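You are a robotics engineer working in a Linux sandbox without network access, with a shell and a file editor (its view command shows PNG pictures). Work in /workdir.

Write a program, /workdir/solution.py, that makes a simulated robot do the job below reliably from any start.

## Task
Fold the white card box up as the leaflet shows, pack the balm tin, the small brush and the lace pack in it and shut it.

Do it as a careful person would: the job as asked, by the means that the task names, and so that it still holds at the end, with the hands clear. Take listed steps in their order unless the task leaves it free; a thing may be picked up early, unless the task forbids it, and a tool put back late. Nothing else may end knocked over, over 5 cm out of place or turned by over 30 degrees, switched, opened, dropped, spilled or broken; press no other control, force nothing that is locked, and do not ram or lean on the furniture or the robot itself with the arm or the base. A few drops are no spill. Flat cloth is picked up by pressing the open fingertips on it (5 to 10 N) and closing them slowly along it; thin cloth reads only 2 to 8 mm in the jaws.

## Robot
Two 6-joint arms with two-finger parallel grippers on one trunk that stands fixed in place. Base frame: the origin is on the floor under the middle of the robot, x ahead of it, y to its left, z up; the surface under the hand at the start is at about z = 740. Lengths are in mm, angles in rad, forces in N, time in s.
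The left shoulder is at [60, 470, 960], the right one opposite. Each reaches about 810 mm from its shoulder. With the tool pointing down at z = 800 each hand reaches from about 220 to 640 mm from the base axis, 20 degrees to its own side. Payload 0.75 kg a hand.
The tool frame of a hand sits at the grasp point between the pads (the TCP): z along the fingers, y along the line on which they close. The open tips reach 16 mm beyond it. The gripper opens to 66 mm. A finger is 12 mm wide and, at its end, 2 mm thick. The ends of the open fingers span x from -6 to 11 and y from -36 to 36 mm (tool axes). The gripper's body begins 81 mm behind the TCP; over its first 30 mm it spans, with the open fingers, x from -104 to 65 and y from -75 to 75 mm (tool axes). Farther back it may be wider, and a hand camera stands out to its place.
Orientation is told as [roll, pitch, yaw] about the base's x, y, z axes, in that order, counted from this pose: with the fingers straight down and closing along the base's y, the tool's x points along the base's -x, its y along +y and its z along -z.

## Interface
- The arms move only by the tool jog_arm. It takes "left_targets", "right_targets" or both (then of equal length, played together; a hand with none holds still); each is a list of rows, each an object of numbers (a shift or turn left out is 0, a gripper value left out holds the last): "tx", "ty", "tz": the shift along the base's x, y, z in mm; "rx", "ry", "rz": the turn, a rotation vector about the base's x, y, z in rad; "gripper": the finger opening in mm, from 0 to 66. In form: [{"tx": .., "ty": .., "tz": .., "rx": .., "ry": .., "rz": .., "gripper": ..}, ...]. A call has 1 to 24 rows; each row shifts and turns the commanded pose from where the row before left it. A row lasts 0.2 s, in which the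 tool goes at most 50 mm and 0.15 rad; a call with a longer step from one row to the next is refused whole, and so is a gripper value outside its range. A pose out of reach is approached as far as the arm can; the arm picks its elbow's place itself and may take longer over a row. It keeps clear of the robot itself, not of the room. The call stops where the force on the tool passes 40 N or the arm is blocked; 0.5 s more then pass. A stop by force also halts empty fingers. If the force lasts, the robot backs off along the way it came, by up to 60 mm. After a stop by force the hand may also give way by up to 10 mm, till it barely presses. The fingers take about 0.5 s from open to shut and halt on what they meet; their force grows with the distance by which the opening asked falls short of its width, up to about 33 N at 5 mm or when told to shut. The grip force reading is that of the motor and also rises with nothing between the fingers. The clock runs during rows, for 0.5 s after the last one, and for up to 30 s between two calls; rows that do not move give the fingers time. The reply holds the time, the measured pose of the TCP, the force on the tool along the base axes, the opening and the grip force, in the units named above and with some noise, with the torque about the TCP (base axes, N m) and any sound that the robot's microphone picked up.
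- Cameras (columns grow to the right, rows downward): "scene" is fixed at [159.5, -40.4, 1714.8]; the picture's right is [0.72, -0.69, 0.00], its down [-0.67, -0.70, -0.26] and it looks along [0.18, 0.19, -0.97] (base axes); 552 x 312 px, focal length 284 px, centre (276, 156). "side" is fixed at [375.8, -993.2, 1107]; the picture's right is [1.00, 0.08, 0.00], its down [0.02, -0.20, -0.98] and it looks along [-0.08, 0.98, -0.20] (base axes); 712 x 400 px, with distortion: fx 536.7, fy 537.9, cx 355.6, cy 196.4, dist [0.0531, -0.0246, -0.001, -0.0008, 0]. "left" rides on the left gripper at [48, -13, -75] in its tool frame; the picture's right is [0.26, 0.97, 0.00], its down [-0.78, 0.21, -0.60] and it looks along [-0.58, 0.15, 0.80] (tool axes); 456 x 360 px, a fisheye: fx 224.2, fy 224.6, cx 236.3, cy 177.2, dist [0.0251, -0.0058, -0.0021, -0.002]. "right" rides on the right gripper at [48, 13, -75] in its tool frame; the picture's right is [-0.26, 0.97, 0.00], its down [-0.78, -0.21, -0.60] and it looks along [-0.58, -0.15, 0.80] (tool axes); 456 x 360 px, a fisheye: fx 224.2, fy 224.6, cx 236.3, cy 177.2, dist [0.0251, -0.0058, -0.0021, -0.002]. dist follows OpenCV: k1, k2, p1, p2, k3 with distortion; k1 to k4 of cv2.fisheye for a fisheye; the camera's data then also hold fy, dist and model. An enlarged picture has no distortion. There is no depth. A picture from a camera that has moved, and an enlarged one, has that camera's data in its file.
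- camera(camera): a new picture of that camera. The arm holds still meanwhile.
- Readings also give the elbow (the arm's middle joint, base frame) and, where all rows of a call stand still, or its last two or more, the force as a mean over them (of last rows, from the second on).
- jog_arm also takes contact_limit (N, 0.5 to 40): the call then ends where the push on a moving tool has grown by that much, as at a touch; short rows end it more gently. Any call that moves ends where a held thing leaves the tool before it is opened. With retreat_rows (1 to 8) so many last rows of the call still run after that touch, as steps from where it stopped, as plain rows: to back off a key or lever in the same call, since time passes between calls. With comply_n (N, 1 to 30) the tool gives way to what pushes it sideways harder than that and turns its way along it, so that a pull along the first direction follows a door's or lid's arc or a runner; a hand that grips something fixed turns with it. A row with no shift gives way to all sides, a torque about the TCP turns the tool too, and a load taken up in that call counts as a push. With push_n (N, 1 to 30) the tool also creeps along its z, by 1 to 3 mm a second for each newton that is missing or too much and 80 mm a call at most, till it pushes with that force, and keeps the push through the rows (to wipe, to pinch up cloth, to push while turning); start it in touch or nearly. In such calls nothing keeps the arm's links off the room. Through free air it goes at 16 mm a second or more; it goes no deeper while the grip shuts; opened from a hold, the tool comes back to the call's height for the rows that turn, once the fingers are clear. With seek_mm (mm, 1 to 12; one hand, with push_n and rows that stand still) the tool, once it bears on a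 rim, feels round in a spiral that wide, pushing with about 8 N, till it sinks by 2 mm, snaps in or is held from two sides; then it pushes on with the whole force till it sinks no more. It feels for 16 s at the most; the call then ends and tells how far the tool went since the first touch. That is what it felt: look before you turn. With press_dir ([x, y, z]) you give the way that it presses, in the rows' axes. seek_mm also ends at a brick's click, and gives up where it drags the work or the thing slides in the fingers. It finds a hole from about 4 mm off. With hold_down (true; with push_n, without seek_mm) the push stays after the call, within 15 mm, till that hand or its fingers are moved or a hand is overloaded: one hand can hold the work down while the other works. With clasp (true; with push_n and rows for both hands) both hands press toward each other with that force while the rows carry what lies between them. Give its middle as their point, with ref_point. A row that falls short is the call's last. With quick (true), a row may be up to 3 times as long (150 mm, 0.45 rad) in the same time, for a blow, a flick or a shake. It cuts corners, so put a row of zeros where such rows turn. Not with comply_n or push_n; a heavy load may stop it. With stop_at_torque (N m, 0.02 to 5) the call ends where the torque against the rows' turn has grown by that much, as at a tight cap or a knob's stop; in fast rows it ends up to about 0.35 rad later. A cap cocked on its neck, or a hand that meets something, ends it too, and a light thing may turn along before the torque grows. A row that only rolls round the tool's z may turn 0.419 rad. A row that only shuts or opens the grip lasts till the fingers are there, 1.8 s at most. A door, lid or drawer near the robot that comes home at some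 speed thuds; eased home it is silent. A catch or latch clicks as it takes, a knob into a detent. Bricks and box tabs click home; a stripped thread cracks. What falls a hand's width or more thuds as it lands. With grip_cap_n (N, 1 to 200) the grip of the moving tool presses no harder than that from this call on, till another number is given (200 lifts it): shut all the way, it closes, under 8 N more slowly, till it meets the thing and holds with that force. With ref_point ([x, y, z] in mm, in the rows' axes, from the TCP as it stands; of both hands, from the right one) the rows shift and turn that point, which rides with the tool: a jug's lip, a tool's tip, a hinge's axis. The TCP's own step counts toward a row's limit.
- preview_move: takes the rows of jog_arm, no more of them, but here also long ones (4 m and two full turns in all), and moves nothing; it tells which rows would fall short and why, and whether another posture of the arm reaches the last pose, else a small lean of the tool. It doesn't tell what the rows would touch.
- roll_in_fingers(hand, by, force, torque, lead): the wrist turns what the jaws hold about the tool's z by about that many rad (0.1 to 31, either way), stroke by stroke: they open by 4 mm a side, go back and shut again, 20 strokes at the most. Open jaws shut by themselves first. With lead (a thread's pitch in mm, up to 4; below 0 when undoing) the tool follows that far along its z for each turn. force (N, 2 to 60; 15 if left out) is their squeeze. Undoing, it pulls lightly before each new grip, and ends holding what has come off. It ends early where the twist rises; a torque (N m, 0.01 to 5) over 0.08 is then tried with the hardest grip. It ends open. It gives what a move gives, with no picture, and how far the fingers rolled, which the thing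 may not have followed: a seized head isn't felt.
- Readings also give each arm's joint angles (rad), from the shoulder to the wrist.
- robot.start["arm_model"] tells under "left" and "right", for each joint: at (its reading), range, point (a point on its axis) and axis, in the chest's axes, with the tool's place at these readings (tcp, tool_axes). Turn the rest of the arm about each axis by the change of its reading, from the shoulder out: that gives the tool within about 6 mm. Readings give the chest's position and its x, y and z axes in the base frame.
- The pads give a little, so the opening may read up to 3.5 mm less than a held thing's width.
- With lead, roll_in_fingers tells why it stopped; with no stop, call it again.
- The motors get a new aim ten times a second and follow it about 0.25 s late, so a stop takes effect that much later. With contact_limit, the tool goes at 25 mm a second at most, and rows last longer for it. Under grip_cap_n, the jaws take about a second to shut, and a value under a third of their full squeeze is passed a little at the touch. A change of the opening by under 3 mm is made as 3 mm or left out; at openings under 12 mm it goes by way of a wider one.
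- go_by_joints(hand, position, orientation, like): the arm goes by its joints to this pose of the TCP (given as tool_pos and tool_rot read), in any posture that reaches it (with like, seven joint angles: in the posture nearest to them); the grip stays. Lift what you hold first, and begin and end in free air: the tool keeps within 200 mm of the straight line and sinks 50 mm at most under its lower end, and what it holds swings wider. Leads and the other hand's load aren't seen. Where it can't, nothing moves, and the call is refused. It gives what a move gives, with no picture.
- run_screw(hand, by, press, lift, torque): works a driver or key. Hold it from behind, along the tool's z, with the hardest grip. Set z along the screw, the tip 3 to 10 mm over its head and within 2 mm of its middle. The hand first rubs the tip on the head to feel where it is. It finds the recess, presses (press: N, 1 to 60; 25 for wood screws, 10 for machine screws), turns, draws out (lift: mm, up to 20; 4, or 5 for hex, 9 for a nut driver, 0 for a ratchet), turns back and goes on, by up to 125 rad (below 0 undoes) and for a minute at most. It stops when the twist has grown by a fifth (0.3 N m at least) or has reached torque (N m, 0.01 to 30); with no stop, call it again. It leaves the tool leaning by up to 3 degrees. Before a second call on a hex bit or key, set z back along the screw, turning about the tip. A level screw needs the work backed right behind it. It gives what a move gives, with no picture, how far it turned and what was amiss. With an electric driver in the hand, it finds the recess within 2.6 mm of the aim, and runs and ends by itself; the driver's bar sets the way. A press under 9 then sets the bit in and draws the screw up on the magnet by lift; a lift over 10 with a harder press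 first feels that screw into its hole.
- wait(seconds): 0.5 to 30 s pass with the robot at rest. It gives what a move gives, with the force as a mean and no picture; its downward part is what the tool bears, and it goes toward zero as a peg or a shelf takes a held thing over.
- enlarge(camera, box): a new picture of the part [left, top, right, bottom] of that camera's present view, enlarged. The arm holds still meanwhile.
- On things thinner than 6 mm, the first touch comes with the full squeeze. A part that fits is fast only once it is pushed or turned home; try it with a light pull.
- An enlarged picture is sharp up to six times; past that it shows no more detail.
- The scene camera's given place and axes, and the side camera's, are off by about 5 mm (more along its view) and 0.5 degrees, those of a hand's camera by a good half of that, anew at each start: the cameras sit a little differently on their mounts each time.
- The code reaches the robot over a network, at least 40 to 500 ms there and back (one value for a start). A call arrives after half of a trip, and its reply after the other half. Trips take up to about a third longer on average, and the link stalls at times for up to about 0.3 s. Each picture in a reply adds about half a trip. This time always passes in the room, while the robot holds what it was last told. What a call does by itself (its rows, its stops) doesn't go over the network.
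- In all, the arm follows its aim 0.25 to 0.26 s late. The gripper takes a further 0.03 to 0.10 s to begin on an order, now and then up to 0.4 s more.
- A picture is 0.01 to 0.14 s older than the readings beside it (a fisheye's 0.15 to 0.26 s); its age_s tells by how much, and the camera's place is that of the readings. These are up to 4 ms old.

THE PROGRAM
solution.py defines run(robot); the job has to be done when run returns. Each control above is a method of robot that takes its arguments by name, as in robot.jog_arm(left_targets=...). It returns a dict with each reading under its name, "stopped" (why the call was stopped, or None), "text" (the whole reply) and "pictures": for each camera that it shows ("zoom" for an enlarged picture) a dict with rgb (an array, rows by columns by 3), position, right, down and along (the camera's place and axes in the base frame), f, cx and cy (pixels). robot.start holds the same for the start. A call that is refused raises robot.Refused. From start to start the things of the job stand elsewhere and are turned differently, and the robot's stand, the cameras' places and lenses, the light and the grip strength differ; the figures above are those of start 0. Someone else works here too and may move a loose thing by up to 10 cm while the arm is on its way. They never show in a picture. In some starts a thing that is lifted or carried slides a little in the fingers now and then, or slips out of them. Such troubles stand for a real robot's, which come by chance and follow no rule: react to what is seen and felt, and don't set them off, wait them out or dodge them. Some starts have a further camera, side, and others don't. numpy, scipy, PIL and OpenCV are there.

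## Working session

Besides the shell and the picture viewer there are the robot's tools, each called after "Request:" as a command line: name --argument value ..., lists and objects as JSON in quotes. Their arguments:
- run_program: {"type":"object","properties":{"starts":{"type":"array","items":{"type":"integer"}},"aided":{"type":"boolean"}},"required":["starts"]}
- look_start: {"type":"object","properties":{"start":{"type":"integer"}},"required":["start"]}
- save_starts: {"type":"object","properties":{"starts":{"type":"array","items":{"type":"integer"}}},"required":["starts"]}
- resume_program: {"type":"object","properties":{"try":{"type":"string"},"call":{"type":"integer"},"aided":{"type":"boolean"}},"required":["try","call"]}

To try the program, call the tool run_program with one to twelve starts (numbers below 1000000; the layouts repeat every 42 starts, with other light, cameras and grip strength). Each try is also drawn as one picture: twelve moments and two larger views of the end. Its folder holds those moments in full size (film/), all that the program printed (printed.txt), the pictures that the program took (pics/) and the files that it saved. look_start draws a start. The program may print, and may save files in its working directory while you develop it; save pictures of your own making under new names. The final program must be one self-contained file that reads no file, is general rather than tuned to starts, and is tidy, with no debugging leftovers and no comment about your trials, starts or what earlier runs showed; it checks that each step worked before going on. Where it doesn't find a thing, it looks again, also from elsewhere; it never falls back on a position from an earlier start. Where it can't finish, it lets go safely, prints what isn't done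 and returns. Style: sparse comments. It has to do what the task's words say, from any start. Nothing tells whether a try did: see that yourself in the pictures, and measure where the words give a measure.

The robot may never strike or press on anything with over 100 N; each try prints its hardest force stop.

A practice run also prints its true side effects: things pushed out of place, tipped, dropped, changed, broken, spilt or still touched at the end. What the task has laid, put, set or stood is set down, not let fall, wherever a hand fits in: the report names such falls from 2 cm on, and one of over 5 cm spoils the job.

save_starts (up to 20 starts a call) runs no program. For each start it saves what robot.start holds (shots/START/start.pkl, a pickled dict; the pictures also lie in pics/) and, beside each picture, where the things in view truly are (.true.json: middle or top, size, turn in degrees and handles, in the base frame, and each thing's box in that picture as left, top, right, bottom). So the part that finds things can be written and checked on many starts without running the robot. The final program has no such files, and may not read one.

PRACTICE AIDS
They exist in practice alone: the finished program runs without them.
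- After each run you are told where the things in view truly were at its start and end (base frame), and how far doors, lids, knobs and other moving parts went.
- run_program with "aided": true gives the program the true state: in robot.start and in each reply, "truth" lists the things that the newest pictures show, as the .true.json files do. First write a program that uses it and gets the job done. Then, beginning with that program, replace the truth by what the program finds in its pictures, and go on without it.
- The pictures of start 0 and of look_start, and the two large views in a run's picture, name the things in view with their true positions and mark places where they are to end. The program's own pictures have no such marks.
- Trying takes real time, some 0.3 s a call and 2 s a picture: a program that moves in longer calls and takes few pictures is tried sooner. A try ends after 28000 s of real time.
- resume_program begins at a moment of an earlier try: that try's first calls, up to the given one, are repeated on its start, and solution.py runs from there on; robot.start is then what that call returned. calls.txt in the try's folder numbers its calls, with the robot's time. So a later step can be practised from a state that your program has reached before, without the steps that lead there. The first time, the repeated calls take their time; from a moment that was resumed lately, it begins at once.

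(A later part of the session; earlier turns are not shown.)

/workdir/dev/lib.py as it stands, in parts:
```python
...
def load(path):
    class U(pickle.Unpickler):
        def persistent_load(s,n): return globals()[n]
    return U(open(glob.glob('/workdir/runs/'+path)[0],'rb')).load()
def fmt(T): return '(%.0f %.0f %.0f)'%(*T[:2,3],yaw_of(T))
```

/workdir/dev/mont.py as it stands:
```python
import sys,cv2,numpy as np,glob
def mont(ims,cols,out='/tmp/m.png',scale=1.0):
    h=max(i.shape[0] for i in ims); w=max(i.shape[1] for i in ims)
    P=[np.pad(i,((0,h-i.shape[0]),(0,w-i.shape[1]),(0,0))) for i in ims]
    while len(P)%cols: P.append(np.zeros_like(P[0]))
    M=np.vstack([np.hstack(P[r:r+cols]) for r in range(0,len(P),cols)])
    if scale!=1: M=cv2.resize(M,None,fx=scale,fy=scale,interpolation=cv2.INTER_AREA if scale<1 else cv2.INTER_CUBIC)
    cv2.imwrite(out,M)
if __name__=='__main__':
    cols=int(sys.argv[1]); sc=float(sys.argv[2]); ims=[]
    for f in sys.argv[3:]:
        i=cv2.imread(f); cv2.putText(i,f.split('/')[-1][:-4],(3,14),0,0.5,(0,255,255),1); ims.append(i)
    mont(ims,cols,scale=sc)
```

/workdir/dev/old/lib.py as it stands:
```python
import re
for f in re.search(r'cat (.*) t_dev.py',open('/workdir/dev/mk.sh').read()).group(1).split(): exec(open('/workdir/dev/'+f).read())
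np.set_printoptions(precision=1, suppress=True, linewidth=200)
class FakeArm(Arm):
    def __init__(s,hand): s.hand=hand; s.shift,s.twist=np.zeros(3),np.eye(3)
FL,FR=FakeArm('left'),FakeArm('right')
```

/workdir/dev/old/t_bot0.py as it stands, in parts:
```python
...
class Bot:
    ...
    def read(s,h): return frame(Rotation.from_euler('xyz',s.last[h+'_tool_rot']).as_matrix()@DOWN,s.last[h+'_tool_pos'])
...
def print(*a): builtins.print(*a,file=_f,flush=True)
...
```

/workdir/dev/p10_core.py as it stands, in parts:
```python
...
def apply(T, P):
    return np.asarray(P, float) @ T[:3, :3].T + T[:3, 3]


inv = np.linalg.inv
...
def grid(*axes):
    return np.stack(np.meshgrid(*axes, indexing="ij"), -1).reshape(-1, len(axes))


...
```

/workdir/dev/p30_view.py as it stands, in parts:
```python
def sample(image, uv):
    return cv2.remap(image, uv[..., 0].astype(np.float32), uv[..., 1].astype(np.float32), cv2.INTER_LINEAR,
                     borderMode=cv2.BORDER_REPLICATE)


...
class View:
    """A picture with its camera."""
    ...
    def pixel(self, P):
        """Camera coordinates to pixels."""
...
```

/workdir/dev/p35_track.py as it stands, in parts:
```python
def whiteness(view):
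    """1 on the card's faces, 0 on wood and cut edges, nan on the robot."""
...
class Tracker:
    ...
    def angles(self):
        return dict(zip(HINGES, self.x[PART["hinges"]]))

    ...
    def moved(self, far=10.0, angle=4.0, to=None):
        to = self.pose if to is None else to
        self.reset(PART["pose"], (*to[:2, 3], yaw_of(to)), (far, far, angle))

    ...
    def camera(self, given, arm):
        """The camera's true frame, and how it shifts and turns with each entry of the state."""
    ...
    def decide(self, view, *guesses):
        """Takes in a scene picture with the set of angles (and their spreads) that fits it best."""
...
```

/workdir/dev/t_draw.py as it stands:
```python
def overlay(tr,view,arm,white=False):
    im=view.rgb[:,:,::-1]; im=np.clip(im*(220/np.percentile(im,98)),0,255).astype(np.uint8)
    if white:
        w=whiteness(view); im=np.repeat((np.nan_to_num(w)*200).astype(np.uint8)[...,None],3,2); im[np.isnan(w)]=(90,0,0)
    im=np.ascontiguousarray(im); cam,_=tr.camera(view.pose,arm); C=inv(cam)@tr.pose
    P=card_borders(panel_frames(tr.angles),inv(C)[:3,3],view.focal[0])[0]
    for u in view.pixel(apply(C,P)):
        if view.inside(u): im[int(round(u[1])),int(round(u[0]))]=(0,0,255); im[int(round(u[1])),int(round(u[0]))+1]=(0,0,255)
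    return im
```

```bash
cd /workdir/dev; cat p70_fold.py p72_front.py
```

```text
# name: where along the crease the fingers work, heading toward the parent, width of the panel
CREASES = {"sideL": ((-91.5, 0), 0, 49.5), "sideR": ((91.5, 0), 180, 49.5), "inner": ((0, -123.5), 90, 51.5),
           "flap": ((0, 253.6), -90, 40.4), "wingL": ((-87.2, 200), 0, 41.3), "wingR": ((87.2, 200), 180, 41.3)}
MOST_LEAN = 38.0
SWEEP = [(0, 46, -7), (9, 42, -7), (17, 37, -7), (24, 30, -7), (31, 22, -6)]


def on_panel(reach, angle):
    return vec(-reach * np.cos(np.radians(angle)), 0, reach * np.sin(np.radians(angle)))


class Pinch:
    """Bends a panel with one hand: one tip pins the parent while the other finger carries the panel up and over."""

    def __init__(self, cell, name):
        at, heading, self.width = CREASES[name]
        self.cell, self.name, self.crease, self.failed = cell, name, planar(*at, heading, 0), []

    @property
    def angle(self):
        return self.cell.box.angles[self.name]

    def ways(self):
        moves = []
        for flip, pitch in grid((0, 1), (0, -0.5, 0.5)):
            poses = [stance(self.crease, (pin, 0, 3), lean, lean * pitch, flip, opening / 2)
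                     for pin, lean, opening in ((62 - self.width, 0, 66), (25, 20, 55), (38, MOST_LEAN, 30))]
            looks_away = poses[0][:2, 0] @ unit(vec(0, 60) - poses[0][:2, 3])
            price = 0.4 * (1 + looks_away) + 2 * abs(pitch) + self.failed.count((flip, pitch))
            moves.append(Move(self.cell.left, poses, 66, price, flip=flip, pitch=pitch))
        return alone(moves)

    def hand(self, pin, z, lean, opening):
        return self.cell.box.pose @ stance(self.crease, (pin, 0, z), lean, max(lean, 0) * self.move.pitch, self.move.flip, opening / 2)

    def lift(self, attempt):
        """The first bend of a flat panel, whose edge only friction carries."""
        arm, pin, lean, push = self.move.arm, 62 - self.width, -2.7, (6, 12)[attempt % 2]
        arm.go(self.hand(pin, 7, lean, 66), within=1.2)
        for force in (21, 18, 15):
            arm.press(force)
            if arm.grip(self.width - (12 if self.name == "inner" else 7.5), 20):
                break
        trace("gripped", arm)
        opening = arm.width
        arm.play([self.hand(pin + push * share, 0, to, opening) for share, to in ((0.5, 3), (1, 14), (1, 26), (1, 40))],
                 start=self.hand(pin, 0, lean, opening), swing=7.5)
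        trace("lifted", arm)
        return pin, 40, opening

    def bend(self, peak):
        arm, width, angle = self.move.arm, self.width, self.angle
        pin, lean, planned = np.clip(59.5 + on_panel(width, angle)[0], 62.0 - width, 46.0), 2.0, 66.0

        def opening_at(lean, panel):
            across = np.radians(panel - lean)
            reach = width if panel - lean < 90 else pin * np.sin(np.radians(lean)) / np.sin(across)
            return pin * np.cos(np.radians(lean)) + reach * np.cos(across) + 1
        arm.go(self.hand(pin, 7, lean, 66), within=1.2)
        arm.press(17)
        for _ in range(20):
            opening = arm.width
            touching = arm.squeeze > 5 or opening < opening_at(lean, max(angle, lean) + 6) - 4
            sliding = opening < opening_at(lean, 55 + lean)
            ease = np.clip((arm.force[2] - (24 if sliding else 20)) / 5, -2, 2)
            to = min(MOST_LEAN, lean + 7) if touching else lean
            asked = max(opening - 6, opening_at(MOST_LEAN, min(peak, 155)))
            expected = opening - 2 if arm.squeeze > 5 and not sliding else asked
            arm.play([self.hand(pin, ease, to, expected)], [asked], start=self.hand(pin, 0, lean, planned), swing=3.6,
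                     grip_cap_n=22 if sliding else 11)
            done = lean == MOST_LEAN and arm.width > opening - 1.5
            lean, planned = to, expected
            trace("tilted", arm)
            if done:
                break
        trace("peak", arm)
        if peak > 160 and pin > width and arm.width < opening_at(MOST_LEAN, 125):
            arm.play([self.hand(pin, 0, 8, planned)], start=self.hand(pin, 0, lean, planned), swing=3.6, grip_cap_n=30)
            trace("flattened", arm)
            arm.play([self.hand(pin, 0, lean, planned)], start=self.hand(pin, 0, 8, planned))
        return pin, lean, planned

    def let_go(self, pin, lean, planned):
        openings = list(np.arange(66, self.move.arm.width, -5.0)[::-1]) or [66]
        poses = [self.hand(pin, 1.5 + 6 * (k / len(openings)) ** 2, lean * (1 - 0.7 * k / len(openings)), w) for k, w in enumerate(openings)]
        self.move.arm.play(poses, openings, start=self.hand(pin, 0, lean, planned))
        self.move.arm.play([self.hand(pin, 65, 0, 66)])

    def fold(self, wanted, peak, later, rounds=30):
        """Bends again and again till the panel rests at the wanted angle; tells the angle reached."""
        cell, before, stalls = self.cell, None, 0
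        cell.ready_for([self.ways()], later, 2.5)
        for attempt in range(rounds + 1):
            self.move, = cell.choose(self.ways())
            cell.inspect(self.move.arm, self.name, [stance(self.crease, (x, 0, 100), flip=self.move.flip) @ frame(p=60 * EX) for x in (55, -60)])
            note_round(self, attempt)
            first = self.angle
            if before is not None:
                stalls = stalls + 1 if first < before + 2.5 else 0
            if first >= wanted - min(3, 1.5 * stalls) or attempt == rounds:
                return first
            if before is not None and stalls > 1 + (first < 9):
                self.failed.append((self.move.flip, self.move.pitch))
            before = None
            if cell.ready_for([self.ways()], later, 4):
                continue
            self.move.arm.play([self.hand(60 + on_panel(self.width, first)[0], z, 0, 66) for z in (95, on_panel(self.width, first)[2] + 25)])
            self.let_go(*(self.lift(attempt) if first < 9 else self.bend(peak)))
            before, peak = first, peak + 4 * (first > wanted - 15)
            cell.box.moved(8, 2.5)
            cell.box.expect(self.name, min(first + 14, wanted), 16)


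class Ear:
    """Starts an ear with the flat of a finger; then sweeps it in while the other finger backs the side wall."""

    def __init__(self, cell, name):
        self.cell, self.name, self.wall = cell, name, "side" + name[-1]
        self.side, self.end = (1 if name[-1] == "R" else -1), (1 if name[0] == "b" else -1)

    def local(self, pitch, flip, along, inner, outer, z=27.0, wall=82.0):
        """The fingers so far along the wall from the ear's crease, and so far inside it."""
        x = self.side * (91.5 - on_panel(38, wall)[0] - (inner + outer) / 2)
        return stance(BOX, (x, self.end * (68.2 - along) + 10 * np.tan(np.radians(pitch)), z), 0, pitch, flip)

    def hand(self, along, inner, outer, z=27.0):
        box = self.cell.box
        return box.pose @ self.local(self.move.pitch, self.move.flip, along, inner, outer, z, box.angles[self.wall])

    def follow(self, steps):
        self.move.arm.play([self.hand(*step) for step in steps], [step[1] - step[2] for step in steps], grip_cap_n=25)

    def ways(self, angles):
        arm = self.cell.left if self.end > 0 else self.cell.right
        sweeps = [Move(arm, [self.local(pitch, flip, *at) for at in ((-46, 26, -14), (-10, 72, 42), (31, 22, -6))], 30,
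                       (pitch / 20) ** 2, pitch=pitch, flip=flip) for pitch, flip in grid(-self.end * vec(0, 12, 24), (0, 1))]
        return together(sweeps, pins(arm.other, (0, -25 * self.side), (-10, -25, -98) if self.end > 0 else (20, 35, 50), angles))

    def lower(self, along, inner, outer, z=27.0):
        arm = self.move.arm
        arm.play([self.hand(along, inner, outer, 85)], [inner - outer])
        arm.go(self.hand(along, inner, outer, 58), within=3)
        arm.go(self.hand(along, inner, outer, z), within=2, tries=3)

    def start(self, first):
        """A low push keeps the wall from leaning in, which would jam the ear on the panel under it."""
        def pushing(angle):
            along, _, outer = on_panel(46, angle) + on_panel(8, angle - 90) * EX
            return along, outer + np.interp(angle, (0, 40), (42, 28)), outer, 18
        self.lower(*pushing(first - 19))
        for angles in ((first, first + 10, first + 20), (40, 50, 60), (70, 80, 90)):
            self.follow([pushing(angle) for angle in angles])
            trace("started", self.move.arm)
        self.follow([pushing(angle) for angle in (70, 50, 30)])
        self.move.arm.nudge(55 * EZ)

    def sweep(self, first, shut):
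        def circling(angle):
            along, _, inner = on_panel(46, angle) + (-9, 0, np.interp(angle - first, (0, 25), (-8, 2)))
            return along, inner, min(inner, -8)
        arm = self.move.arm
        self.lower(*circling(first - 12))
        self.follow([circling(angle) for angle in np.arange(first - 2, 91, 7)])
        self.follow(SWEEP)
        arm.go(self.hand(*SWEEP[-1]), within=2.5, tries=2)
        trace("swept", arm)
        arm.play([self.hand(31, shut - 2, -2)] * 3, [shut] * 3, grip_cap_n=16)
        trace("shut", arm)
        self.follow(SWEEP[::-1] + [(-12, 44, -8)])
        arm.nudge(50 * EZ)

    def fold(self, wanted, later, rounds=7):
        cell, box, shut, pin = self.cell, self.cell.box, 15.0, None
        for attempt in range(rounds + 1):
            if pin is None:
                cell.ready_for([self.ways(box.angles)], later, 3 * attempt)
                self.move, pin = cell.choose(self.ways(box.angles))
                cell.park(self.move.arm)
                cell.pin(pin)
                pinned = box.pose
            cell.hover(self.move.arm, self.local(self.move.pitch, self.move.flip, 0, 20, -8, 102) @ frame(p=40 * EX))
            first = box.angles[self.name]
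            say(now(), "ear", self.name, attempt, "est %.0f true %.0f" % (first, TRUE["ang"][self.name]), self.move.pitch, self.move.flip, changes())
            if first >= wanted or attempt == rounds:
                break
            if not cell.holding(pin) or gap(pinned, box.pose)[0] > 20:
                cell.unpin(pin)
                pin = None
            elif first < 28:
                self.start(first)
            else:
                self.sweep(first, shut)
                shut = max(6, shut - 3)
            box.moved(6, 2.5)
            box.expect(self.name, 55, 30)
            box.shaken([self.wall], 4)
        if pin is not None:
            cell.unpin(pin)
LOCKED = {"front": 90, "top": 79, "inner": 100, "sideL": 89, "sideR": 89, "fearL": 90, "fearR": 90}
SPRUNG = {"front": 58, "top": 38, "inner": 70, "sideL": 82, "sideR": 82}


def on_front(front, over, along, out=HALF):
    """A point on the inner wall's outer face, in the front crease's frame."""
    return (on_panel(49, front) + on_panel(6.9, front + over / 2) + on_panel(along, front + over)
            + on_panel(out, front + over - 90))


class Front:
    """Raises the front wall, rolls the inner wall over the ears and presses its tabs home."""
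    CREASE = planar(56, -71.5, 90, 0)

    def __init__(self, cell):
        self.cell, self.arm, self.helper = cell, cell.right, cell.left

    def local(self, move, at, lean, opening=0.0):
        return stance(self.CREASE, at, lean, -move.pitch * lean, False, opening / 2)

    def hand(self, *step):
        return self.cell.box.pose @ self.local(self.move, *step)

    def ways(self, angles):
        """The rolling hand's move, with the other hand's hold on the floor and its press on the wall's top."""
        holds, ways = pins(self.helper, (-15, -25, -35), (0, 12, 25), angles), []
        presses = [Move(self.helper, [stance(BOX, (-79, -66, 52), -lean, pitch, True)], 0, (10 - lean) / 10 + (pitch + 15) ** 2 / 150)
                   for lean, pitch in grid((10, 3), (-20, -30))]
        for pitch in (0, 0.3):
            roll = Move(self.arm, [], 30, 2 * pitch, pitch=pitch)
            roll.poses = np.array([self.local(roll, *step) for step in (
                ((-66, 0, 22), -24), ((0, 0, 78), -8), ((-74, 0, 62), -33, 54), ((-5, 0, 70), -45, 54), ((33, 0, 40), -20, 36),
                ((8.5, 0, 18), 0, 10))])
            pairs = sorted(together([Move(self.arm, roll.poses[:-1], 30)], holds), key=lambda pair: pair[0] + pair[2].price)
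            ways += [(first + second, roll, hold, press) for first, _, hold in pairs[:8]
                     for second, _, press in together([Move(self.arm, roll.poses[-1:], 10)], presses)]
        return ways

    def follow(self, steps):
        """Steps of (place of the inner tip, lean, opening)."""
        self.arm.play([self.hand(*step) for step in steps], [step[2] for step in steps], step=16, grip_cap_n=30)

    def lift_wall(self, front, over):
        """Takes the inner wall between the pads, and with it breaks the front wall's crease."""
        arm, slope = self.arm, np.clip(front + over, 66, 100)

        def holding(angle, along=24.0):
            upright = np.interp(angle, (front, 90), (slope, 83))
            return self.hand(on_front(angle, upright - angle, along, 0), upright - 90)
        aside = frame(p=self.cell.box.pose[:3, 1] * (front + over - slope) / 3)
        arm.go(aside @ holding(front, 70), 44, 4)
        arm.go(aside @ holding(front, 27), within=2.5, tries=3)
        arm.play([holding(front)] * 2, [20, 6])
        arm.grip(0, 30)
        trace("under", arm)
        for angles in np.array_split(np.linspace(front, 90, 13)[1:], 4):
            arm.play([holding(angle) for angle in angles])
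            trace("lifted", arm)
        arm.play([holding(angle) for angle in (80, 65, 50)])
        arm.play([holding(50)] * 2 + [holding(50, 75)], [36] * 3)

    def raise_wall(self, front, over):
        """With the inner finger on the inner wall or, if that is bent far over, with the outer one on the front wall."""
        def pushing(share):
            angle = front + share * (86 - front)
            at = on_front(angle, over + share * (60 - over), 30 + 8 * share) if over < 70 else on_panel(36, angle) + (35, 0, 37)
            return at, np.interp(share, (0, 0.7), (-33 if over < 70 else -45, -45)), 54
        at, lean, _ = pushing(0)
        self.arm.go(self.hand(at + (-35, 0, 20), lean, 54), 54, 5, 2)
        self.arm.go(self.hand(at - 18 * EX, lean, 54), within=3, tries=3)
        for shares in np.array_split(np.linspace(0, 1, 9), 3):
            self.follow([pushing(share) for share in shares])
            trace("raised", self.arm)

    def tip(self):
        return apply(inv(self.cell.box.pose @ self.CREASE) @ self.arm.pose, EY * self.arm.width / 2)

    def roll_over(self, pin):
        """One finger rolls the inner wall down while the other backs the front wall; True if they end on three layers."""
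        arm = self.arm
        for over in range(70, 165, 10):
            at = on_front(87, over, np.interp(over, (60, 110), (38, 30)))
            lean = np.interp(over, (60, 90, 120, 160), (-45, -32, -20, 0))
            opening = (at[0] + np.interp(over, (70, 130), (6, 3))) / np.cos(np.radians(lean))
            for _ in range(3):
                self.follow([(at, lean, opening)])
                if self.tip()[2] < at[2] + 4 or arm.force[2] > 20:
                    break
            trace("over %d" % over, arm)
            if over == 130:
                self.cell.unpin(pin)
        self.follow([((8.5, 0, 22), 0, 10)])
        arm.grip(0, 12)
        trace("squeezed", arm)
        return arm.width > 4.5

    def lock(self, press):
        """Presses on the wall's top till both tabs click."""
        box, helper = self.cell.box, self.helper
        box.moved(6, 3)
        for name, angle in {**LOCKED, "top": 58, "inner": 121}.items():
            box.expect(name, angle, 2)
        helper.go(box.pose @ press.poses[0] @ frame(p=-70 * EZ), 50, 6, 2)
        self.cell.look(helper)
        T, clicks = box.pose @ press.poses[0], helper.clicks
        helper.go(raised(T, 14), 0, 1.5)
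        for force in (16, 28, 32, 35, 38):
            if helper.clicks < clicks + 2 and helper.press(force, 20, T) and force > 20:
                self.arm.send([{"tz": -2.5}])
                trace("ridge", helper)
        helper.play([T @ frame(p=-70 * EZ)])
        return helper.clicks >= clicks + 2

    def fold(self, rounds=6):
        cell, box, pin = self.cell, self.cell.box, None
        for _ in range(rounds):
            if pin is None:
                cell.ready_for([self.ways(box.angles)])
                self.move, pin, press = cell.choose(self.ways(box.angles))
                cell.park(self.arm)
                cell.pin(pin)
            cell.hover(self.arm, self.local(self.move, (-113, 0, 80), -15), 44)
            front, over = box.angles["front"], box.angles["top"] + box.angles["inner"]
            say(now(), "front est %.0f %.0f" % (front, over), changes())
            if not cell.holding(pin):
                cell.unpin(pin)
                pin = None
            elif front < 30:
                self.lift_wall(front, over)
                box.moved(5, 2)
                box.expect("front", 35, 15)
                box.expect("inner", 35, 20)
            else:
                self.raise_wall(front, over)
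                locked = self.roll_over(pin) and self.lock(press)
                pin = None
                self.arm.grip(50)
                self.arm.nudge(70 * EZ)
                for name, angle in (LOCKED if locked else SPRUNG).items():
                    box.expect(name, angle, 1.5 if locked else 4 if name == "top" else 14)
                cell.overlook()
                if box.angles["front"] > 84:
                    return
        raise Stuck("the front wall doesn't lock")
```

```bash
cd /workdir; for s in 5 8 20 0 1 16 9 28; do echo == $s; grep -v -E "look [lrs] ok|ear [fb]ear|held thing" runs/056_start$s/out.txt | sed -n '/MARK front/,$p' | grep -v -E "spot|cost" | cut -c1-170 | head -22; done
```

```text
== 5
MARK front 1413
#1455 stood 27 12 42 top=78 inner=101 back=25 lid=17 flap=35 sideR=89 sideL=89 | 326 56 741 -7 0
MARK stood 1455
#1458 shift (332 59 -7) (350 -45 -27) 16.7
#1524 small brush [-24.  -25.7  11.5] 182.0
#1566 lace pack [-28.3  20.4  10.5] 180.0
#1607 balm tin [50.  12.  11.5] -66.0
MARK packed 1610
#1610 shift (351 -48 -27) (350 -45 9) 1.6
#1638 pinned [  1.  -64.3  51.1] w0.0 g24 Fz12 | bearR=87 | 342 -43 741 10 0
#1652 unpinned [-2.4 52.6 51. ] w55.0 g0 Fz3 | back=73 lid=41 bearR=90 bearL=89 | 345 -92 741 10 0
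#1657 tucked [  1.4 -49.5  84.7] w0.0 g24 Fz2 |  | 345 -92 741 10 0
#1668 left [ -3.6 -83.1 102.9] w0.0 g24 Fz-4 | back=62 lid=33 | 350 -114 741 10 0
#1682 look s BAD 103/316 err 10 74 0 flap 60/35?10 fearR 99/90?1
#1682 look s BAD 95/219 err 10 74 0 back 88/46?1 lid 92/29?3 flap 87/35?2 fearR 99/90?1
#1683 look s BAD 106/304 err 10 74 0 flap 60/35?10 fearR 99/90?1
#1684 lid seen -5 ?3.6 back=46 lid=29 bearL=87 | 350 -115 741 10 0
#1684 shift (353 -86 10) (380 -45 -9) 1.7
#1701 look r BAD 21/70 err 5 24 0 lid 41/28?3 flap 24/35?1 bearR 110/90?3 fearL 81/90?3 bearL 108/87?3
#1722 pinned [  1.4 -66.7  51.6] w0.0 g19 Fz14 |  | 374 -67 742 -9 0
#1737 unpinned [-4.1 46.9 52.9] w55.2 g1 Fz3 | back=84 lid=54 bearL=89 | 362 -94 741 -10 0
#1745 tucked [  1.5 -49.1  84.6] w0.0 g19 Fz1 | back=81 lid=49 flap=40 | 365 -98 741 -11 0
== 8
MARK front 1563
#1584 look l BAD 53/121 err -4 -1 0 top 79/92?1 inner 100/87?1 fearR 81/90?1
#1604 stood 27 1 41 top=92 inner=87 back=28 flap=42 sideR=90 sideL=90 | 347 23 741 -10 0
MARK stood 1604
#1655 small brush [-24.2 -18.5  11.5] -1.0
#1724 lace pack [-29.8  25.2  10.5] 181.0
#1770 balm tin [46.2 14.2 11.5] -142.0
MARK packed 1773
#1791 pinned [  0.6 -63.3  49.4] w0.0 g15 Fz10 |  | 346 20 741 -10 0
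#1804 unpinned [-2.4 50.5 52. ] w55.1 g0 Fz2 | back=63 lid=34 | 332 -42 741 -10 0
#1809 tucked [ -0.2 -49.6  84.1] w0.0 g14 Fz3 |  | 332 -42 741 -10 0
#1822 left [ -3.6 -84.8 104.7] w0.0 g15 Fz-4 | back=56 | 331 -53 741 -10 0
#1836 look s BAD 115/287 err 0 80 -0 top 79/92?1 inner 100/88?1 back 88/48?1 lid 92/30?3 flap 87/43?2 fearR 81/90?1 fearL 107/90?1
#1836 lid seen 1 ?1.4 back=48 lid=30 | 331 -54 741 -10 0
#1840 look r BAD 16/92 err -1 35 -1 top 79/92?1 inner 100/88?1 lid 45/30?1 flap 59/43?6 fearR 81/90?1 fearL 101/90?2
#1859 pinned [  1.3 -64.4  50.6] w0.0 g14 Fz10 |  | 331 -54 742 -10 0
#1871 STOP 1 (left hand): the force on the tool 
#1874 unpinned [ 3.  51.9 61.4] w52.5 g1 Fz5 | back=90 lid=50 bearL=90 | 331 -59 741 -11 0
#1880 tucked [  1.9 -50.2  84.7] w0.0 g14 Fz1 | lid=47 flap=74 | 335 -60 741 -11 0
#1886 STOP 1 (left hand): the force on the tool 
#1894 left [  2.2 -89.7 106.6] w0.0 g14 Fz-7 | lid=61 flap=20 | 337 -62 741 -11 0
#1908 lid seen -1 ?1.0 back=70 lid=50 flap=72 wingR=90 bearL=87 | 337 -45 741 -10 0
== 20
MARK front 1626
#1665 stood 26 -3 27 top=81 inner=98 back=27 | 343 26 741 -11 0
MARK stood 1665
#1687 STOP 1 (right hand): the force on the tool
#1733 small brush [ -2.7 -22.9  11.5] 181.0
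#1776 lace pack [-24.7  19.   10.5] -1.0
#1827 balm tin [51.9  5.1 11.5] 85.0
MARK packed 1830
#1848 pinned [  1.7 -64.6  50.8] w0.0 g25 Fz7 |  | 344 28 741 -10 0
#1860 unpinned [-1.  52.1 50.7] w55.0 g0 Fz4 | back=90 lid=65 bearL=90 | 343 26 741 -11 0
#1867 tucked [  2.4 -50.5  83.8] w0.0 g25 Fz5 | back=86 lid=79 bearR=89 | 346 27 741 -10 0
#1881 left [  1.9 -86.6 103.9] w0.0 g25 Fz-5 | flap=25 | 343 18 741 -11 0
#1895 lid seen 4 ?1.2 lid=77 flap=23 | 339 15 741 -11 0
#1911 pinned [  1.3 -65.3  51.2] w0.0 g25 Fz11 | lid=52 | 340 15 741 -11 0
#1919 STOP 3 (left hand): the force on the tool 
#1921 STOP 3 (left hand): the force on the tool 
#1922 STOP 6 (left hand): the force on the tool 
#1926 unpinned [-0.8 55.9 50.7] w61.0 g0 Fz4 | back=59 lid=62 bearR=92 wingR=86 wingL=86 | 333 -33 741 -11 0
#1931 tucked [  0.9 -49.4  84.9] w0.0 g26 Fz2 |  | 333 -33 741 -10 0
#1944 left [ -2.7 -88.7 102.5] w0.0 g26 Fz-5 | bearL=88 | 331 -47 741 -9 0
#1958 look s BAD 73/352 err 3 77 -1 fearL 111/90?2
#1958 look s BAD 144/295 err 3 77 -1 back 88/46?1 lid 92/52?3 flap 87/42?2 fearL 111/90?2
== 0
MARK front 1447
#1468 look l BAD 1/121 err -4 -6 -0
#1487 stood 26 1 42 top=79 inner=100 back=27 flap=45 | 355 25 741 -9 0
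MARK stood 1487
#1532 small brush [-24.2 -20.   11.5] 180.0
#1581 lace pack [-31.4  25.4  10.5] 179.0
#1626 balm tin [50.4 14.1 11.5] -62.0
MARK packed 1629
#1648 pinned [  0.3 -65.4  49.1] w0.0 g26 Fz11 |  | 355 25 741 -9 0
#1660 unpinned [-0.2 53.6 51. ] w55.2 g1 Fz6 | back=90 lid=62 bearR=90 bearL=90 | 355 24 741 -9 0
#1666 tucked [  0.7 -50.6  83.2] w0.0 g26 Fz2 | lid=64 flap=107 | 355 24 741 -9 0
#1680 left [ -4.5 -83.2 106. ] w0.0 g26 Fz-5 | lid=76 flap=97 | 355 21 741 -10 0
#1697 lid seen 91 ?0.6 back=88 lid=93 flap=87 sideR=89 sideL=89 | 352 17 741 -10 0
END front=90 top=79 inner=100 back=88 lid=93 flap=87 sideR=89 fearR=90 bearR=90 wingR=88 sideL=89 fearL=90 bearL=90 wingL=95 | 352 17 741 -10 0 [-31.   26.   10.5] [-24.4
== 1
MARK front 1535
#1535 shift (367 75 -28) (350 30 0) 2.3
#1570 look l BAD 6/115 err -2 -2 1
#1589 stood 27 1 36 top=78 inner=101 back=28 flap=39 sideR=89 sideL=89 | 347 29 741 1 0
MARK stood 1589
#1641 small brush [-23.4 -21.6  11.5] 1.0
#1686 lace pack [166.5 142.1   7.5] -91.0
#1728 lace pack [-31.5  27.6  10.5] -180.0
#1776 balm tin [49.2 12.1 11.5] -79.0
MARK packed 1779
#1798 pinned [ -0.  -64.7  51.8] w0.0 g19 Fz10 |  | 348 30 741 2 0
#1811 unpinned [-0.6 53.4 52.3] w54.7 g0 Fz6 | back=90 lid=62 bearR=90 bearL=90 | 349 30 741 2 0
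#1817 tucked [  0.5 -49.6  83.7] w0.0 g19 Fz3 | back=85 lid=71 flap=104 | 351 28 741 3 0
#1828 left [  5.  -81.4 104.1] w0.0 g19 Fz-5 | back=87 lid=85 flap=92 | 352 29 741 3 0
#1845 lid seen 91 ?0.6 lid=94 flap=86 | 351 27 741 3 0
END front=90 top=78 inner=101 back=88 lid=94 flap=86 sideR=90 fearR=90 bearR=90 wingR=92 sideL=90 fearL=90 bearL=90 wingL=93 | 351 27 741 3 0 [-31.5  28.7  10.5] [-23.2 -
== 16
MARK front 1595
#1638 stood 27 10 41 top=80 inner=99 back=25 lid=14 flap=38 sideR=89 sideL=89 | 368 40 741 -8 0
MARK stood 1638
#1641 shift (363 40 -9) (320 -60 0) 5.7
#1697 small brush [-17.  -21.   11.5] 0.0
#1752 lace pack [-28.   29.   10.5] 180.0
#1794 balm tin [49.  16.  11.5] -126.0
MARK packed 1797
#1820 pinned [  1.4 -66.   49.5] w0.0 g23 Fz14 | bearR=85 | 332 -56 741 0 0
#1833 unpinned [ 0.7 53.8 52.2] w55.0 g1 Fz4 | back=90 lid=64 bearR=90 bearL=90 | 332 -56 741 0 0
#1839 tucked [  0.9 -51.   84.5] w0.0 g23 Fz4 | lid=66 flap=99 | 332 -56 741 0 0
#1853 left [ -5.7 -83.3 106.3] w0.0 g23 Fz-6 | back=87 lid=88 flap=90 | 331 -59 741 0 0
#1870 lid seen 91 ?0.9 lid=94 flap=86 | 330 -61 741 0 0
END front=90 top=80 inner=99 back=88 lid=94 flap=86 sideR=89 fearR=90 bearR=90 wingR=91 sideL=89 fearL=90 bearL=90 wingL=94 | 330 -61 741 0 0 [-28.   30.   10.5] [-18.  -
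== 9
MARK front 1445
#1489 stood 28 17 39 top=80 inner=100 back=28 lid=19 flap=36 sideR=89 sideL=89 | 348 44 741 -10 0
MARK stood 1489
#1540 small brush [-24.6 -21.6  11.5] 181.0
#1588 lace pack [-32.6  23.7  10.5] 1.0
#1631 balm tin [46.4 13.3 11.5] 162.0
MARK packed 1634
#1654 pinned [  0.3 -65.1  52. ] w0.0 g23 Fz11 |  | 346 39 741 -10 0
#1666 unpinned [ 0.3 54.5 52.7] w55.1 g0 Fz6 | back=90 lid=61 bearL=90 | 346 37 741 -10 0
#1672 tucked [  1.9 -48.2  84.7] w0.0 g23 Fz1 | back=85 lid=70 flap=107 | 347 37 741 -10 0
#1685 left [ -3.5 -82.8 108.1] w0.0 g23 Fz-5 | back=87 lid=86 flap=92 | 342 33 741 -10 0
#1702 lid seen 92 ?0.8 lid=95 flap=85 | 339 29 741 -11 0
END front=90 top=79 inner=100 back=88 lid=95 flap=85 sideR=90 fearR=90 bearR=90 wingR=92 sideL=90 fearL=90 bearL=90 wingL=96 | 339 29 741 -11 0 [-33.4  25.1  10.5] [-26.6
== 28
MARK front 1510
#1510 shift (389 17 -8) (365 15 9) 2.4
#1548 look l BAD 6/113 err -1 -3 1 fearR 79/90?2 fearL 79/90?2
#1568 stood 26 2 45 top=80 inner=99 back=26 flap=49 sideR=89 sideL=89 | 362 15 741 9 0
MARK stood 1568
#1614 small brush [-19.6 -21.2  11.5] 2.0
#1656 lace pack [-30.6  24.1  10.5] -179.0
#1701 balm tin [52.6 14.8 11.5] 50.0
MARK packed 1704
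#1728 pinned [  0.3 -65.9  52.5] w0.0 g25 Fz12 |  | 361 14 742 8 0
#1741 unpinned [-1.8 52.6 51.4] w55.2 g0 Fz4 | back=90 lid=58 bearL=90 | 361 7 741 8 0
#1747 tucked [  3.4 -52.1  85.2] w0.0 g26 Fz2 | back=85 lid=73 flap=96 bearR=89 | 361 14 741 8 0
#1760 left [ -6.6 -82.4 103.9] w0.0 g25 Fz-4 | back=87 lid=86 flap=92 | 364 15 741 7 0
#1777 lid seen 91 ?0.7 lid=94 flap=86 | 362 13 741 7 0
END front=90 top=80 inner=99 back=88 lid=94 flap=86 sideR=89 fearR=90 bearR=90 wingR=91 sideL=89 fearL=90 bearL=90 wingL=95 | 362 13 741 7 0 [-29.2  24.7  10.5] [-19.4 -2
```

```bash
cd /workdir/dev; cat lib.py ov.py d21.py lg.py
```

```text
import glob,pickle,sys,time,json,os
os.makedirs('/tmp/w',exist_ok=True); sys.path.insert(0,'/workdir/dev'); os.chdir('/tmp/w')
for f in sorted(glob.glob('/workdir/dev/p[0-9]*.py'))+['/workdir/dev/t_dev.py','/workdir/dev/t_draw.py']: exec(compile(open(f).read(),f,'exec'))
from mont import mont
say=print; Tracker.update=_update
class FakeArm(Arm):
    def __init__(s,hand,offsets=np.zeros(6)): s.hand=hand; s.clicks=0; s.offsets=offsets
    def note(s,r): Arm.note(s,{**r,'text':''})
FL,FR=FakeArm('left'),FakeArm('right')
def truth(s):
    T={}
    for f in glob.glob(f'/workdir/shots/{s}/pics/*.true.json'):
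        for t in json.load(open(f))['things']: T[t['name']]=t
    return T
def load(path):
    class U(pickle.Unpickler):
        def persistent_load(s,n): return globals()[n]
    return U(open(glob.glob('/workdir/runs/'+path)[0],'rb')).load()
def fmt(T): return '(%.0f %.0f %.0f)'%(*T[:2,3],yaw_of(T))
# ov.py run cols scale idx...: pictures with the fitted outline
exec(open('lib.py').read())
L=pickle.load(open(glob.glob('/workdir/runs/'+sys.argv[1]+'*')[0]+'/log.pkl','rb')); ims=[]
for i in sys.argv[4:]:
    r=L[int(i)][1]; v=View(list(r['pictures'].values())[0])
    if 'fit' in r:
        tr=Tracker(); tr.x[:]=r['fit'][1]; a=r['fit'][2]; arm=None
        if a: arm=FakeArm(a[0],tr.x[PART[a[0]]]); arm.joints,arm.lens,arm.mount=a[1:]
        im=overlay(tr,v,arm)
    else: im=np.ascontiguousarray(np.clip(v.rgb[:,:,::-1]*(220/np.percentile(v.rgb,98)),0,255).astype(np.uint8))
    im=cv2.resize(im,(456,int(456*im.shape[0]/im.shape[1])),interpolation=cv2.INTER_AREA); cv2.putText(im,'#'+i,(3,22),0,0.8,(0,255,255),2); ims.append(im)
mont(ims,int(sys.argv[2]),scale=float(sys.argv[3]))
exec(open('lib.py').read())
import re
TUCKED={"back":(87,2),"lid":(84,5),"flap":(92,3)}; MISSED={"back":(87,2),"lid":(79,6),"flap":(45,15)}
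ims=[]
for run in ['056_start1','056_start0','056_start16','056_start9','056_start28','055_start21','056_start20','055_start3']:
    txt=open(f'/workdir/runs/{run}/out.txt').read(); i=int(re.findall(r'#(\d+) left \[',txt)[0])
    L=pickle.load(open(f'/workdir/runs/{run}/log.pkl','rb')); j=load(f'{run}/mark_packed.pkl')['job']; tr=j.box
    for n,r in L[:i]:
        if 'fit' in r: tr.x[:]=r['fit'][1]
    v=View(L[i][1]['pictures']['zoom']); tr.moved(8,3); x0,c0=tr.x.copy(),tr.cov.copy(); out=[]
    for g in (TUCKED,MISSED):
        tr.x[:]=x0; tr.cov=c0.copy()
        for n,(a,s) in g.items(): tr.expect(n,a,s)
        ok=tr.update(v,None); out.append('%s %d/%d flap %d/%d (%.0f %.0f %.0f) %s'%(ok,tr.matched.sum(),tr.visible.sum(),tr.matched[INDEX['flap']],tr.visible[INDEX['flap']],*[tr.angles[n] for n in g],fmt(tr.pose)))
        im=overlay(tr,v,None); ims.append(cv2.resize(im,(456,258),interpolation=cv2.INTER_AREA))
    T=L[i][1]['true']; print(run,'true',[round(T['ang'][n]) for n in TUCKED],fmt(T['pose']),*out,sep=' | ')
mont([ims[k] for k in (0,1,2,3,12,13,14,15)],4,scale=0.8)
# lg run hand i0 i1: readings per call
exec(open('lib.py').read())
L=pickle.load(open(glob.glob('/workdir/runs/'+sys.argv[1])[0]+'/log.pkl','rb')); h=sys.argv[2]
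for i in range(int(sys.argv[3]),int(sys.argv[4])+1):
    n,r=L[i]; k=r['kw']
    if h+'_tool_pos' not in r: print(i,n,k.get('camera','')); continue
    rows=k.get(h+'_targets'); 
    if rows is None and n=='jog_arm': continue
    a=FakeArm(h); a.note(r); z=a.read[:3,2]
    d=np.sum([[x.get(c,0) for c in ('tx','ty','tz')] for x in rows or [{}]],0)
    print(i,len(rows or []),d.round(0),'g',[x['gripper'] for x in rows or [] if 'gripper' in x][-1:],'->',(a.pose[:3,3]-(0,0,740)).round(0),'tilt %.0f'%np.degrees(np.arccos(-z[2])),'w%.1f g%.0f'%(a.width,a.squeeze),a.force.round(0),(r['stopped'] or '')[26:60])
```

```bash
cd /workdir/dev; cat > d22.py <<'EOF'
exec(open('lib.py').read())
import re
TUCKED={"back":(87,2),"lid":(84,5),"flap":(92,3)}; MISSED={"back":(87,2),"lid":(79,6),"flap":(45,15)}
def white_share(box,view,points):
    uv=view.pixel(apply(inv(box.camera(view.pose,None)[0])@box.pose,points))
    return np.mean(sample(whiteness(view),uv[None])>0.5)
ims=[]
for run in ['056_start1','056_start0','056_start16','056_start9','056_start28','055_start21','056_start20','055_start3','056_start5','056_start8']:
    txt=open(f'/workdir/runs/{run}/out.txt').read(); i=int(re.findall(r'#(\d+) left \[',txt)[0])
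    L=pickle.load(open(f'/workdir/runs/{run}/log.pkl','rb')); j=load(f'{run}/mark_packed.pkl')['job']; tr=j.box
    for n,r in L[:i]:
        if 'fit' in r: tr.x[:]=r['fit'][1]
    v=View(L[i][1]['pictures']['zoom']); tr.moved(8,3)
    ok=tr.decide(v,TUCKED,MISSED); T=L[i][1]['true']
    print(run,'true',[round(T['ang'][n]) for n in TUCKED],fmt(T['pose']),ok,[round(tr.angles[n]) for n in TUCKED],fmt(tr.pose),[round(white_share(tr,v,grid(np.arange(-60,61,4.),[y],[50.])),2) for y in (-70,-76,-80,-84,-90)],'top %.2f'%white_share(tr,v,grid(np.arange(-76,77,4.),np.arange(-52,62,4.),[51.])))
    ims.append(cv2.resize(overlay(tr,v,None),(456,258),interpolation=cv2.INTER_AREA))
    k=max(k for k,(n,r) in enumerate(L) if 'zoom' in r['pictures'] and 'fit' in r); tr.x[:]=L[k][1]['fit'][1]; v=View(L[k][1]['pictures']['zoom'])
    print('   end',k,[round(tr.angles[n]) for n in TUCKED],[round(L[k][1]['true']['ang'][n]) for n in TUCKED],'top %.2f'%white_share(tr,v,grid(np.arange(-76,77,4.),np.arange(-52,62,4.),[51.])),[round(white_share(tr,v,grid(np.arange(-60,61,4.),[y],[50.])),2) for y in (-70,-76,-80,-84,-90)])
mont(ims[:9],3,scale=0.9)
EOF
python3 d22.py
```

```text
056_start1 true [87, 85, 92] (352 29 3) True [88, 87, 71] (355 33 3) [np.float64(1.0), np.float64(0.0), np.float64(0.0), np.float64(0.0), np.float64(0.0)] top 0.85
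   end 1842 [88, 94, 87] [88, 94, 86] top 1.00 [np.float64(1.0), np.float64(0.0), np.float64(0.0), np.float64(0.0), np.float64(0.0)]
056_start0 true [90, 76, 97] (355 21 -10) True [90, 78, 82] (355 21 -10) [np.float64(1.0), np.float64(0.0), np.float64(0.0), np.float64(0.0), np.float64(0.0)] top 0.87
   end 1694 [87, 92, 87] [88, 93, 87] top 0.99 [np.float64(1.0), np.float64(0.0), np.float64(0.0), np.float64(0.0), np.float64(0.0)]
056_start16 true [87, 88, 90] (331 -59 0) True [87, 84, 92] (328 -60 -1) [np.float64(1.0), np.float64(0.0), np.float64(0.0), np.float64(0.0), np.float64(0.0)] top 0.87
   end 1867 [88, 92, 87] [88, 94, 86] top 0.99 [np.float64(1.0), np.float64(0.26), np.float64(0.0), np.float64(0.0), np.float64(0.0)]
056_start9 true [87, 86, 92] (342 33 -10) True [88, 88, 92] (346 39 -10) [np.float64(0.52), np.float64(0.52), np.float64(0.52), np.float64(0.0), np.float64(0.0)] top 0.89
   end 1699 [88, 95, 87] [88, 95, 85] top 0.99 [np.float64(1.0), np.float64(1.0), np.float64(1.0), np.float64(0.0), np.float64(0.0)]
056_start28 true [87, 86, 92] (364 15 7) True [87, 87, 92] (367 19 8) [np.float64(1.0), np.float64(0.0), np.float64(0.0), np.float64(0.0), np.float64(0.0)] top 0.73
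   end 1774 [88, 93, 87] [88, 94, 86] top 0.99 [np.float64(1.0), np.float64(0.0), np.float64(0.0), np.float64(0.0), np.float64(0.0)]
055_start21 true [86, 80, 93] (357 8 -6) True [87, 84, 70] (357 15 -6) [np.float64(1.0), np.float64(0.0), np.float64(0.0), np.float64(0.0), np.float64(0.0)] top 0.92
   end 1644 [88, 90, 88] [88, 95, 85] top 1.00 [np.float64(1.0), np.float64(0.06), np.float64(0.0), np.float64(0.0), np.float64(0.0)]
056_start20 true [86, 79, 25] (343 18 -11) True [87, 83, 92] (356 41 -11) [np.float64(1.0), np.float64(1.0), np.float64(1.0), np.float64(1.0), np.float64(1.0)] top 0.75
   end 2141 [88, 94, 87] [46, 52, 46] top 0.89 [np.float64(0.29), np.float64(0.19), np.float64(0.29), np.float64(0.29), np.float64(0.9)]
055_start3 true [89, 73, 93] (307 4 -1) True [87, 79, 70] (305 5 -2) [np.float64(1.0), np.float64(1.0), np.float64(0.0), np.float64(0.0), np.float64(0.0)] top 0.90
   end 1823 [112, 87, 88] [63, 60, 63] top 0.80 [np.float64(0.87), np.float64(0.0), np.float64(0.03), np.float64(0.06), np.float64(0.06)]
056_start5 true [62, 33, 35] (350 -114 10) False [87, 84, 92] (347 -40 10) [np.float64(1.0), np.float64(0.35), np.float64(0.39), np.float64(0.39), np.float64(0.35)] top 0.63
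   end 1767 [89, 92, 87] [61, 48, -16] top 0.76 [np.float64(1.0), np.float64(1.0), np.float64(1.0), np.float64(1.0), np.float64(1.0)]
056_start8 true [56, 33, 43] (331 -53 -10) False [87, 84, 92] (345 25 -10) [np.float64(0.97), np.float64(0.48), np.float64(0.39), np.float64(0.35), np.float64(0.35)] top 0.55
   end 2039 [88, 92, 87] [46, 54, 44] top 0.79 [np.float64(0.39), np.float64(0.29), np.float64(0.35), np.float64(0.58), np.float64(0.52)]
```

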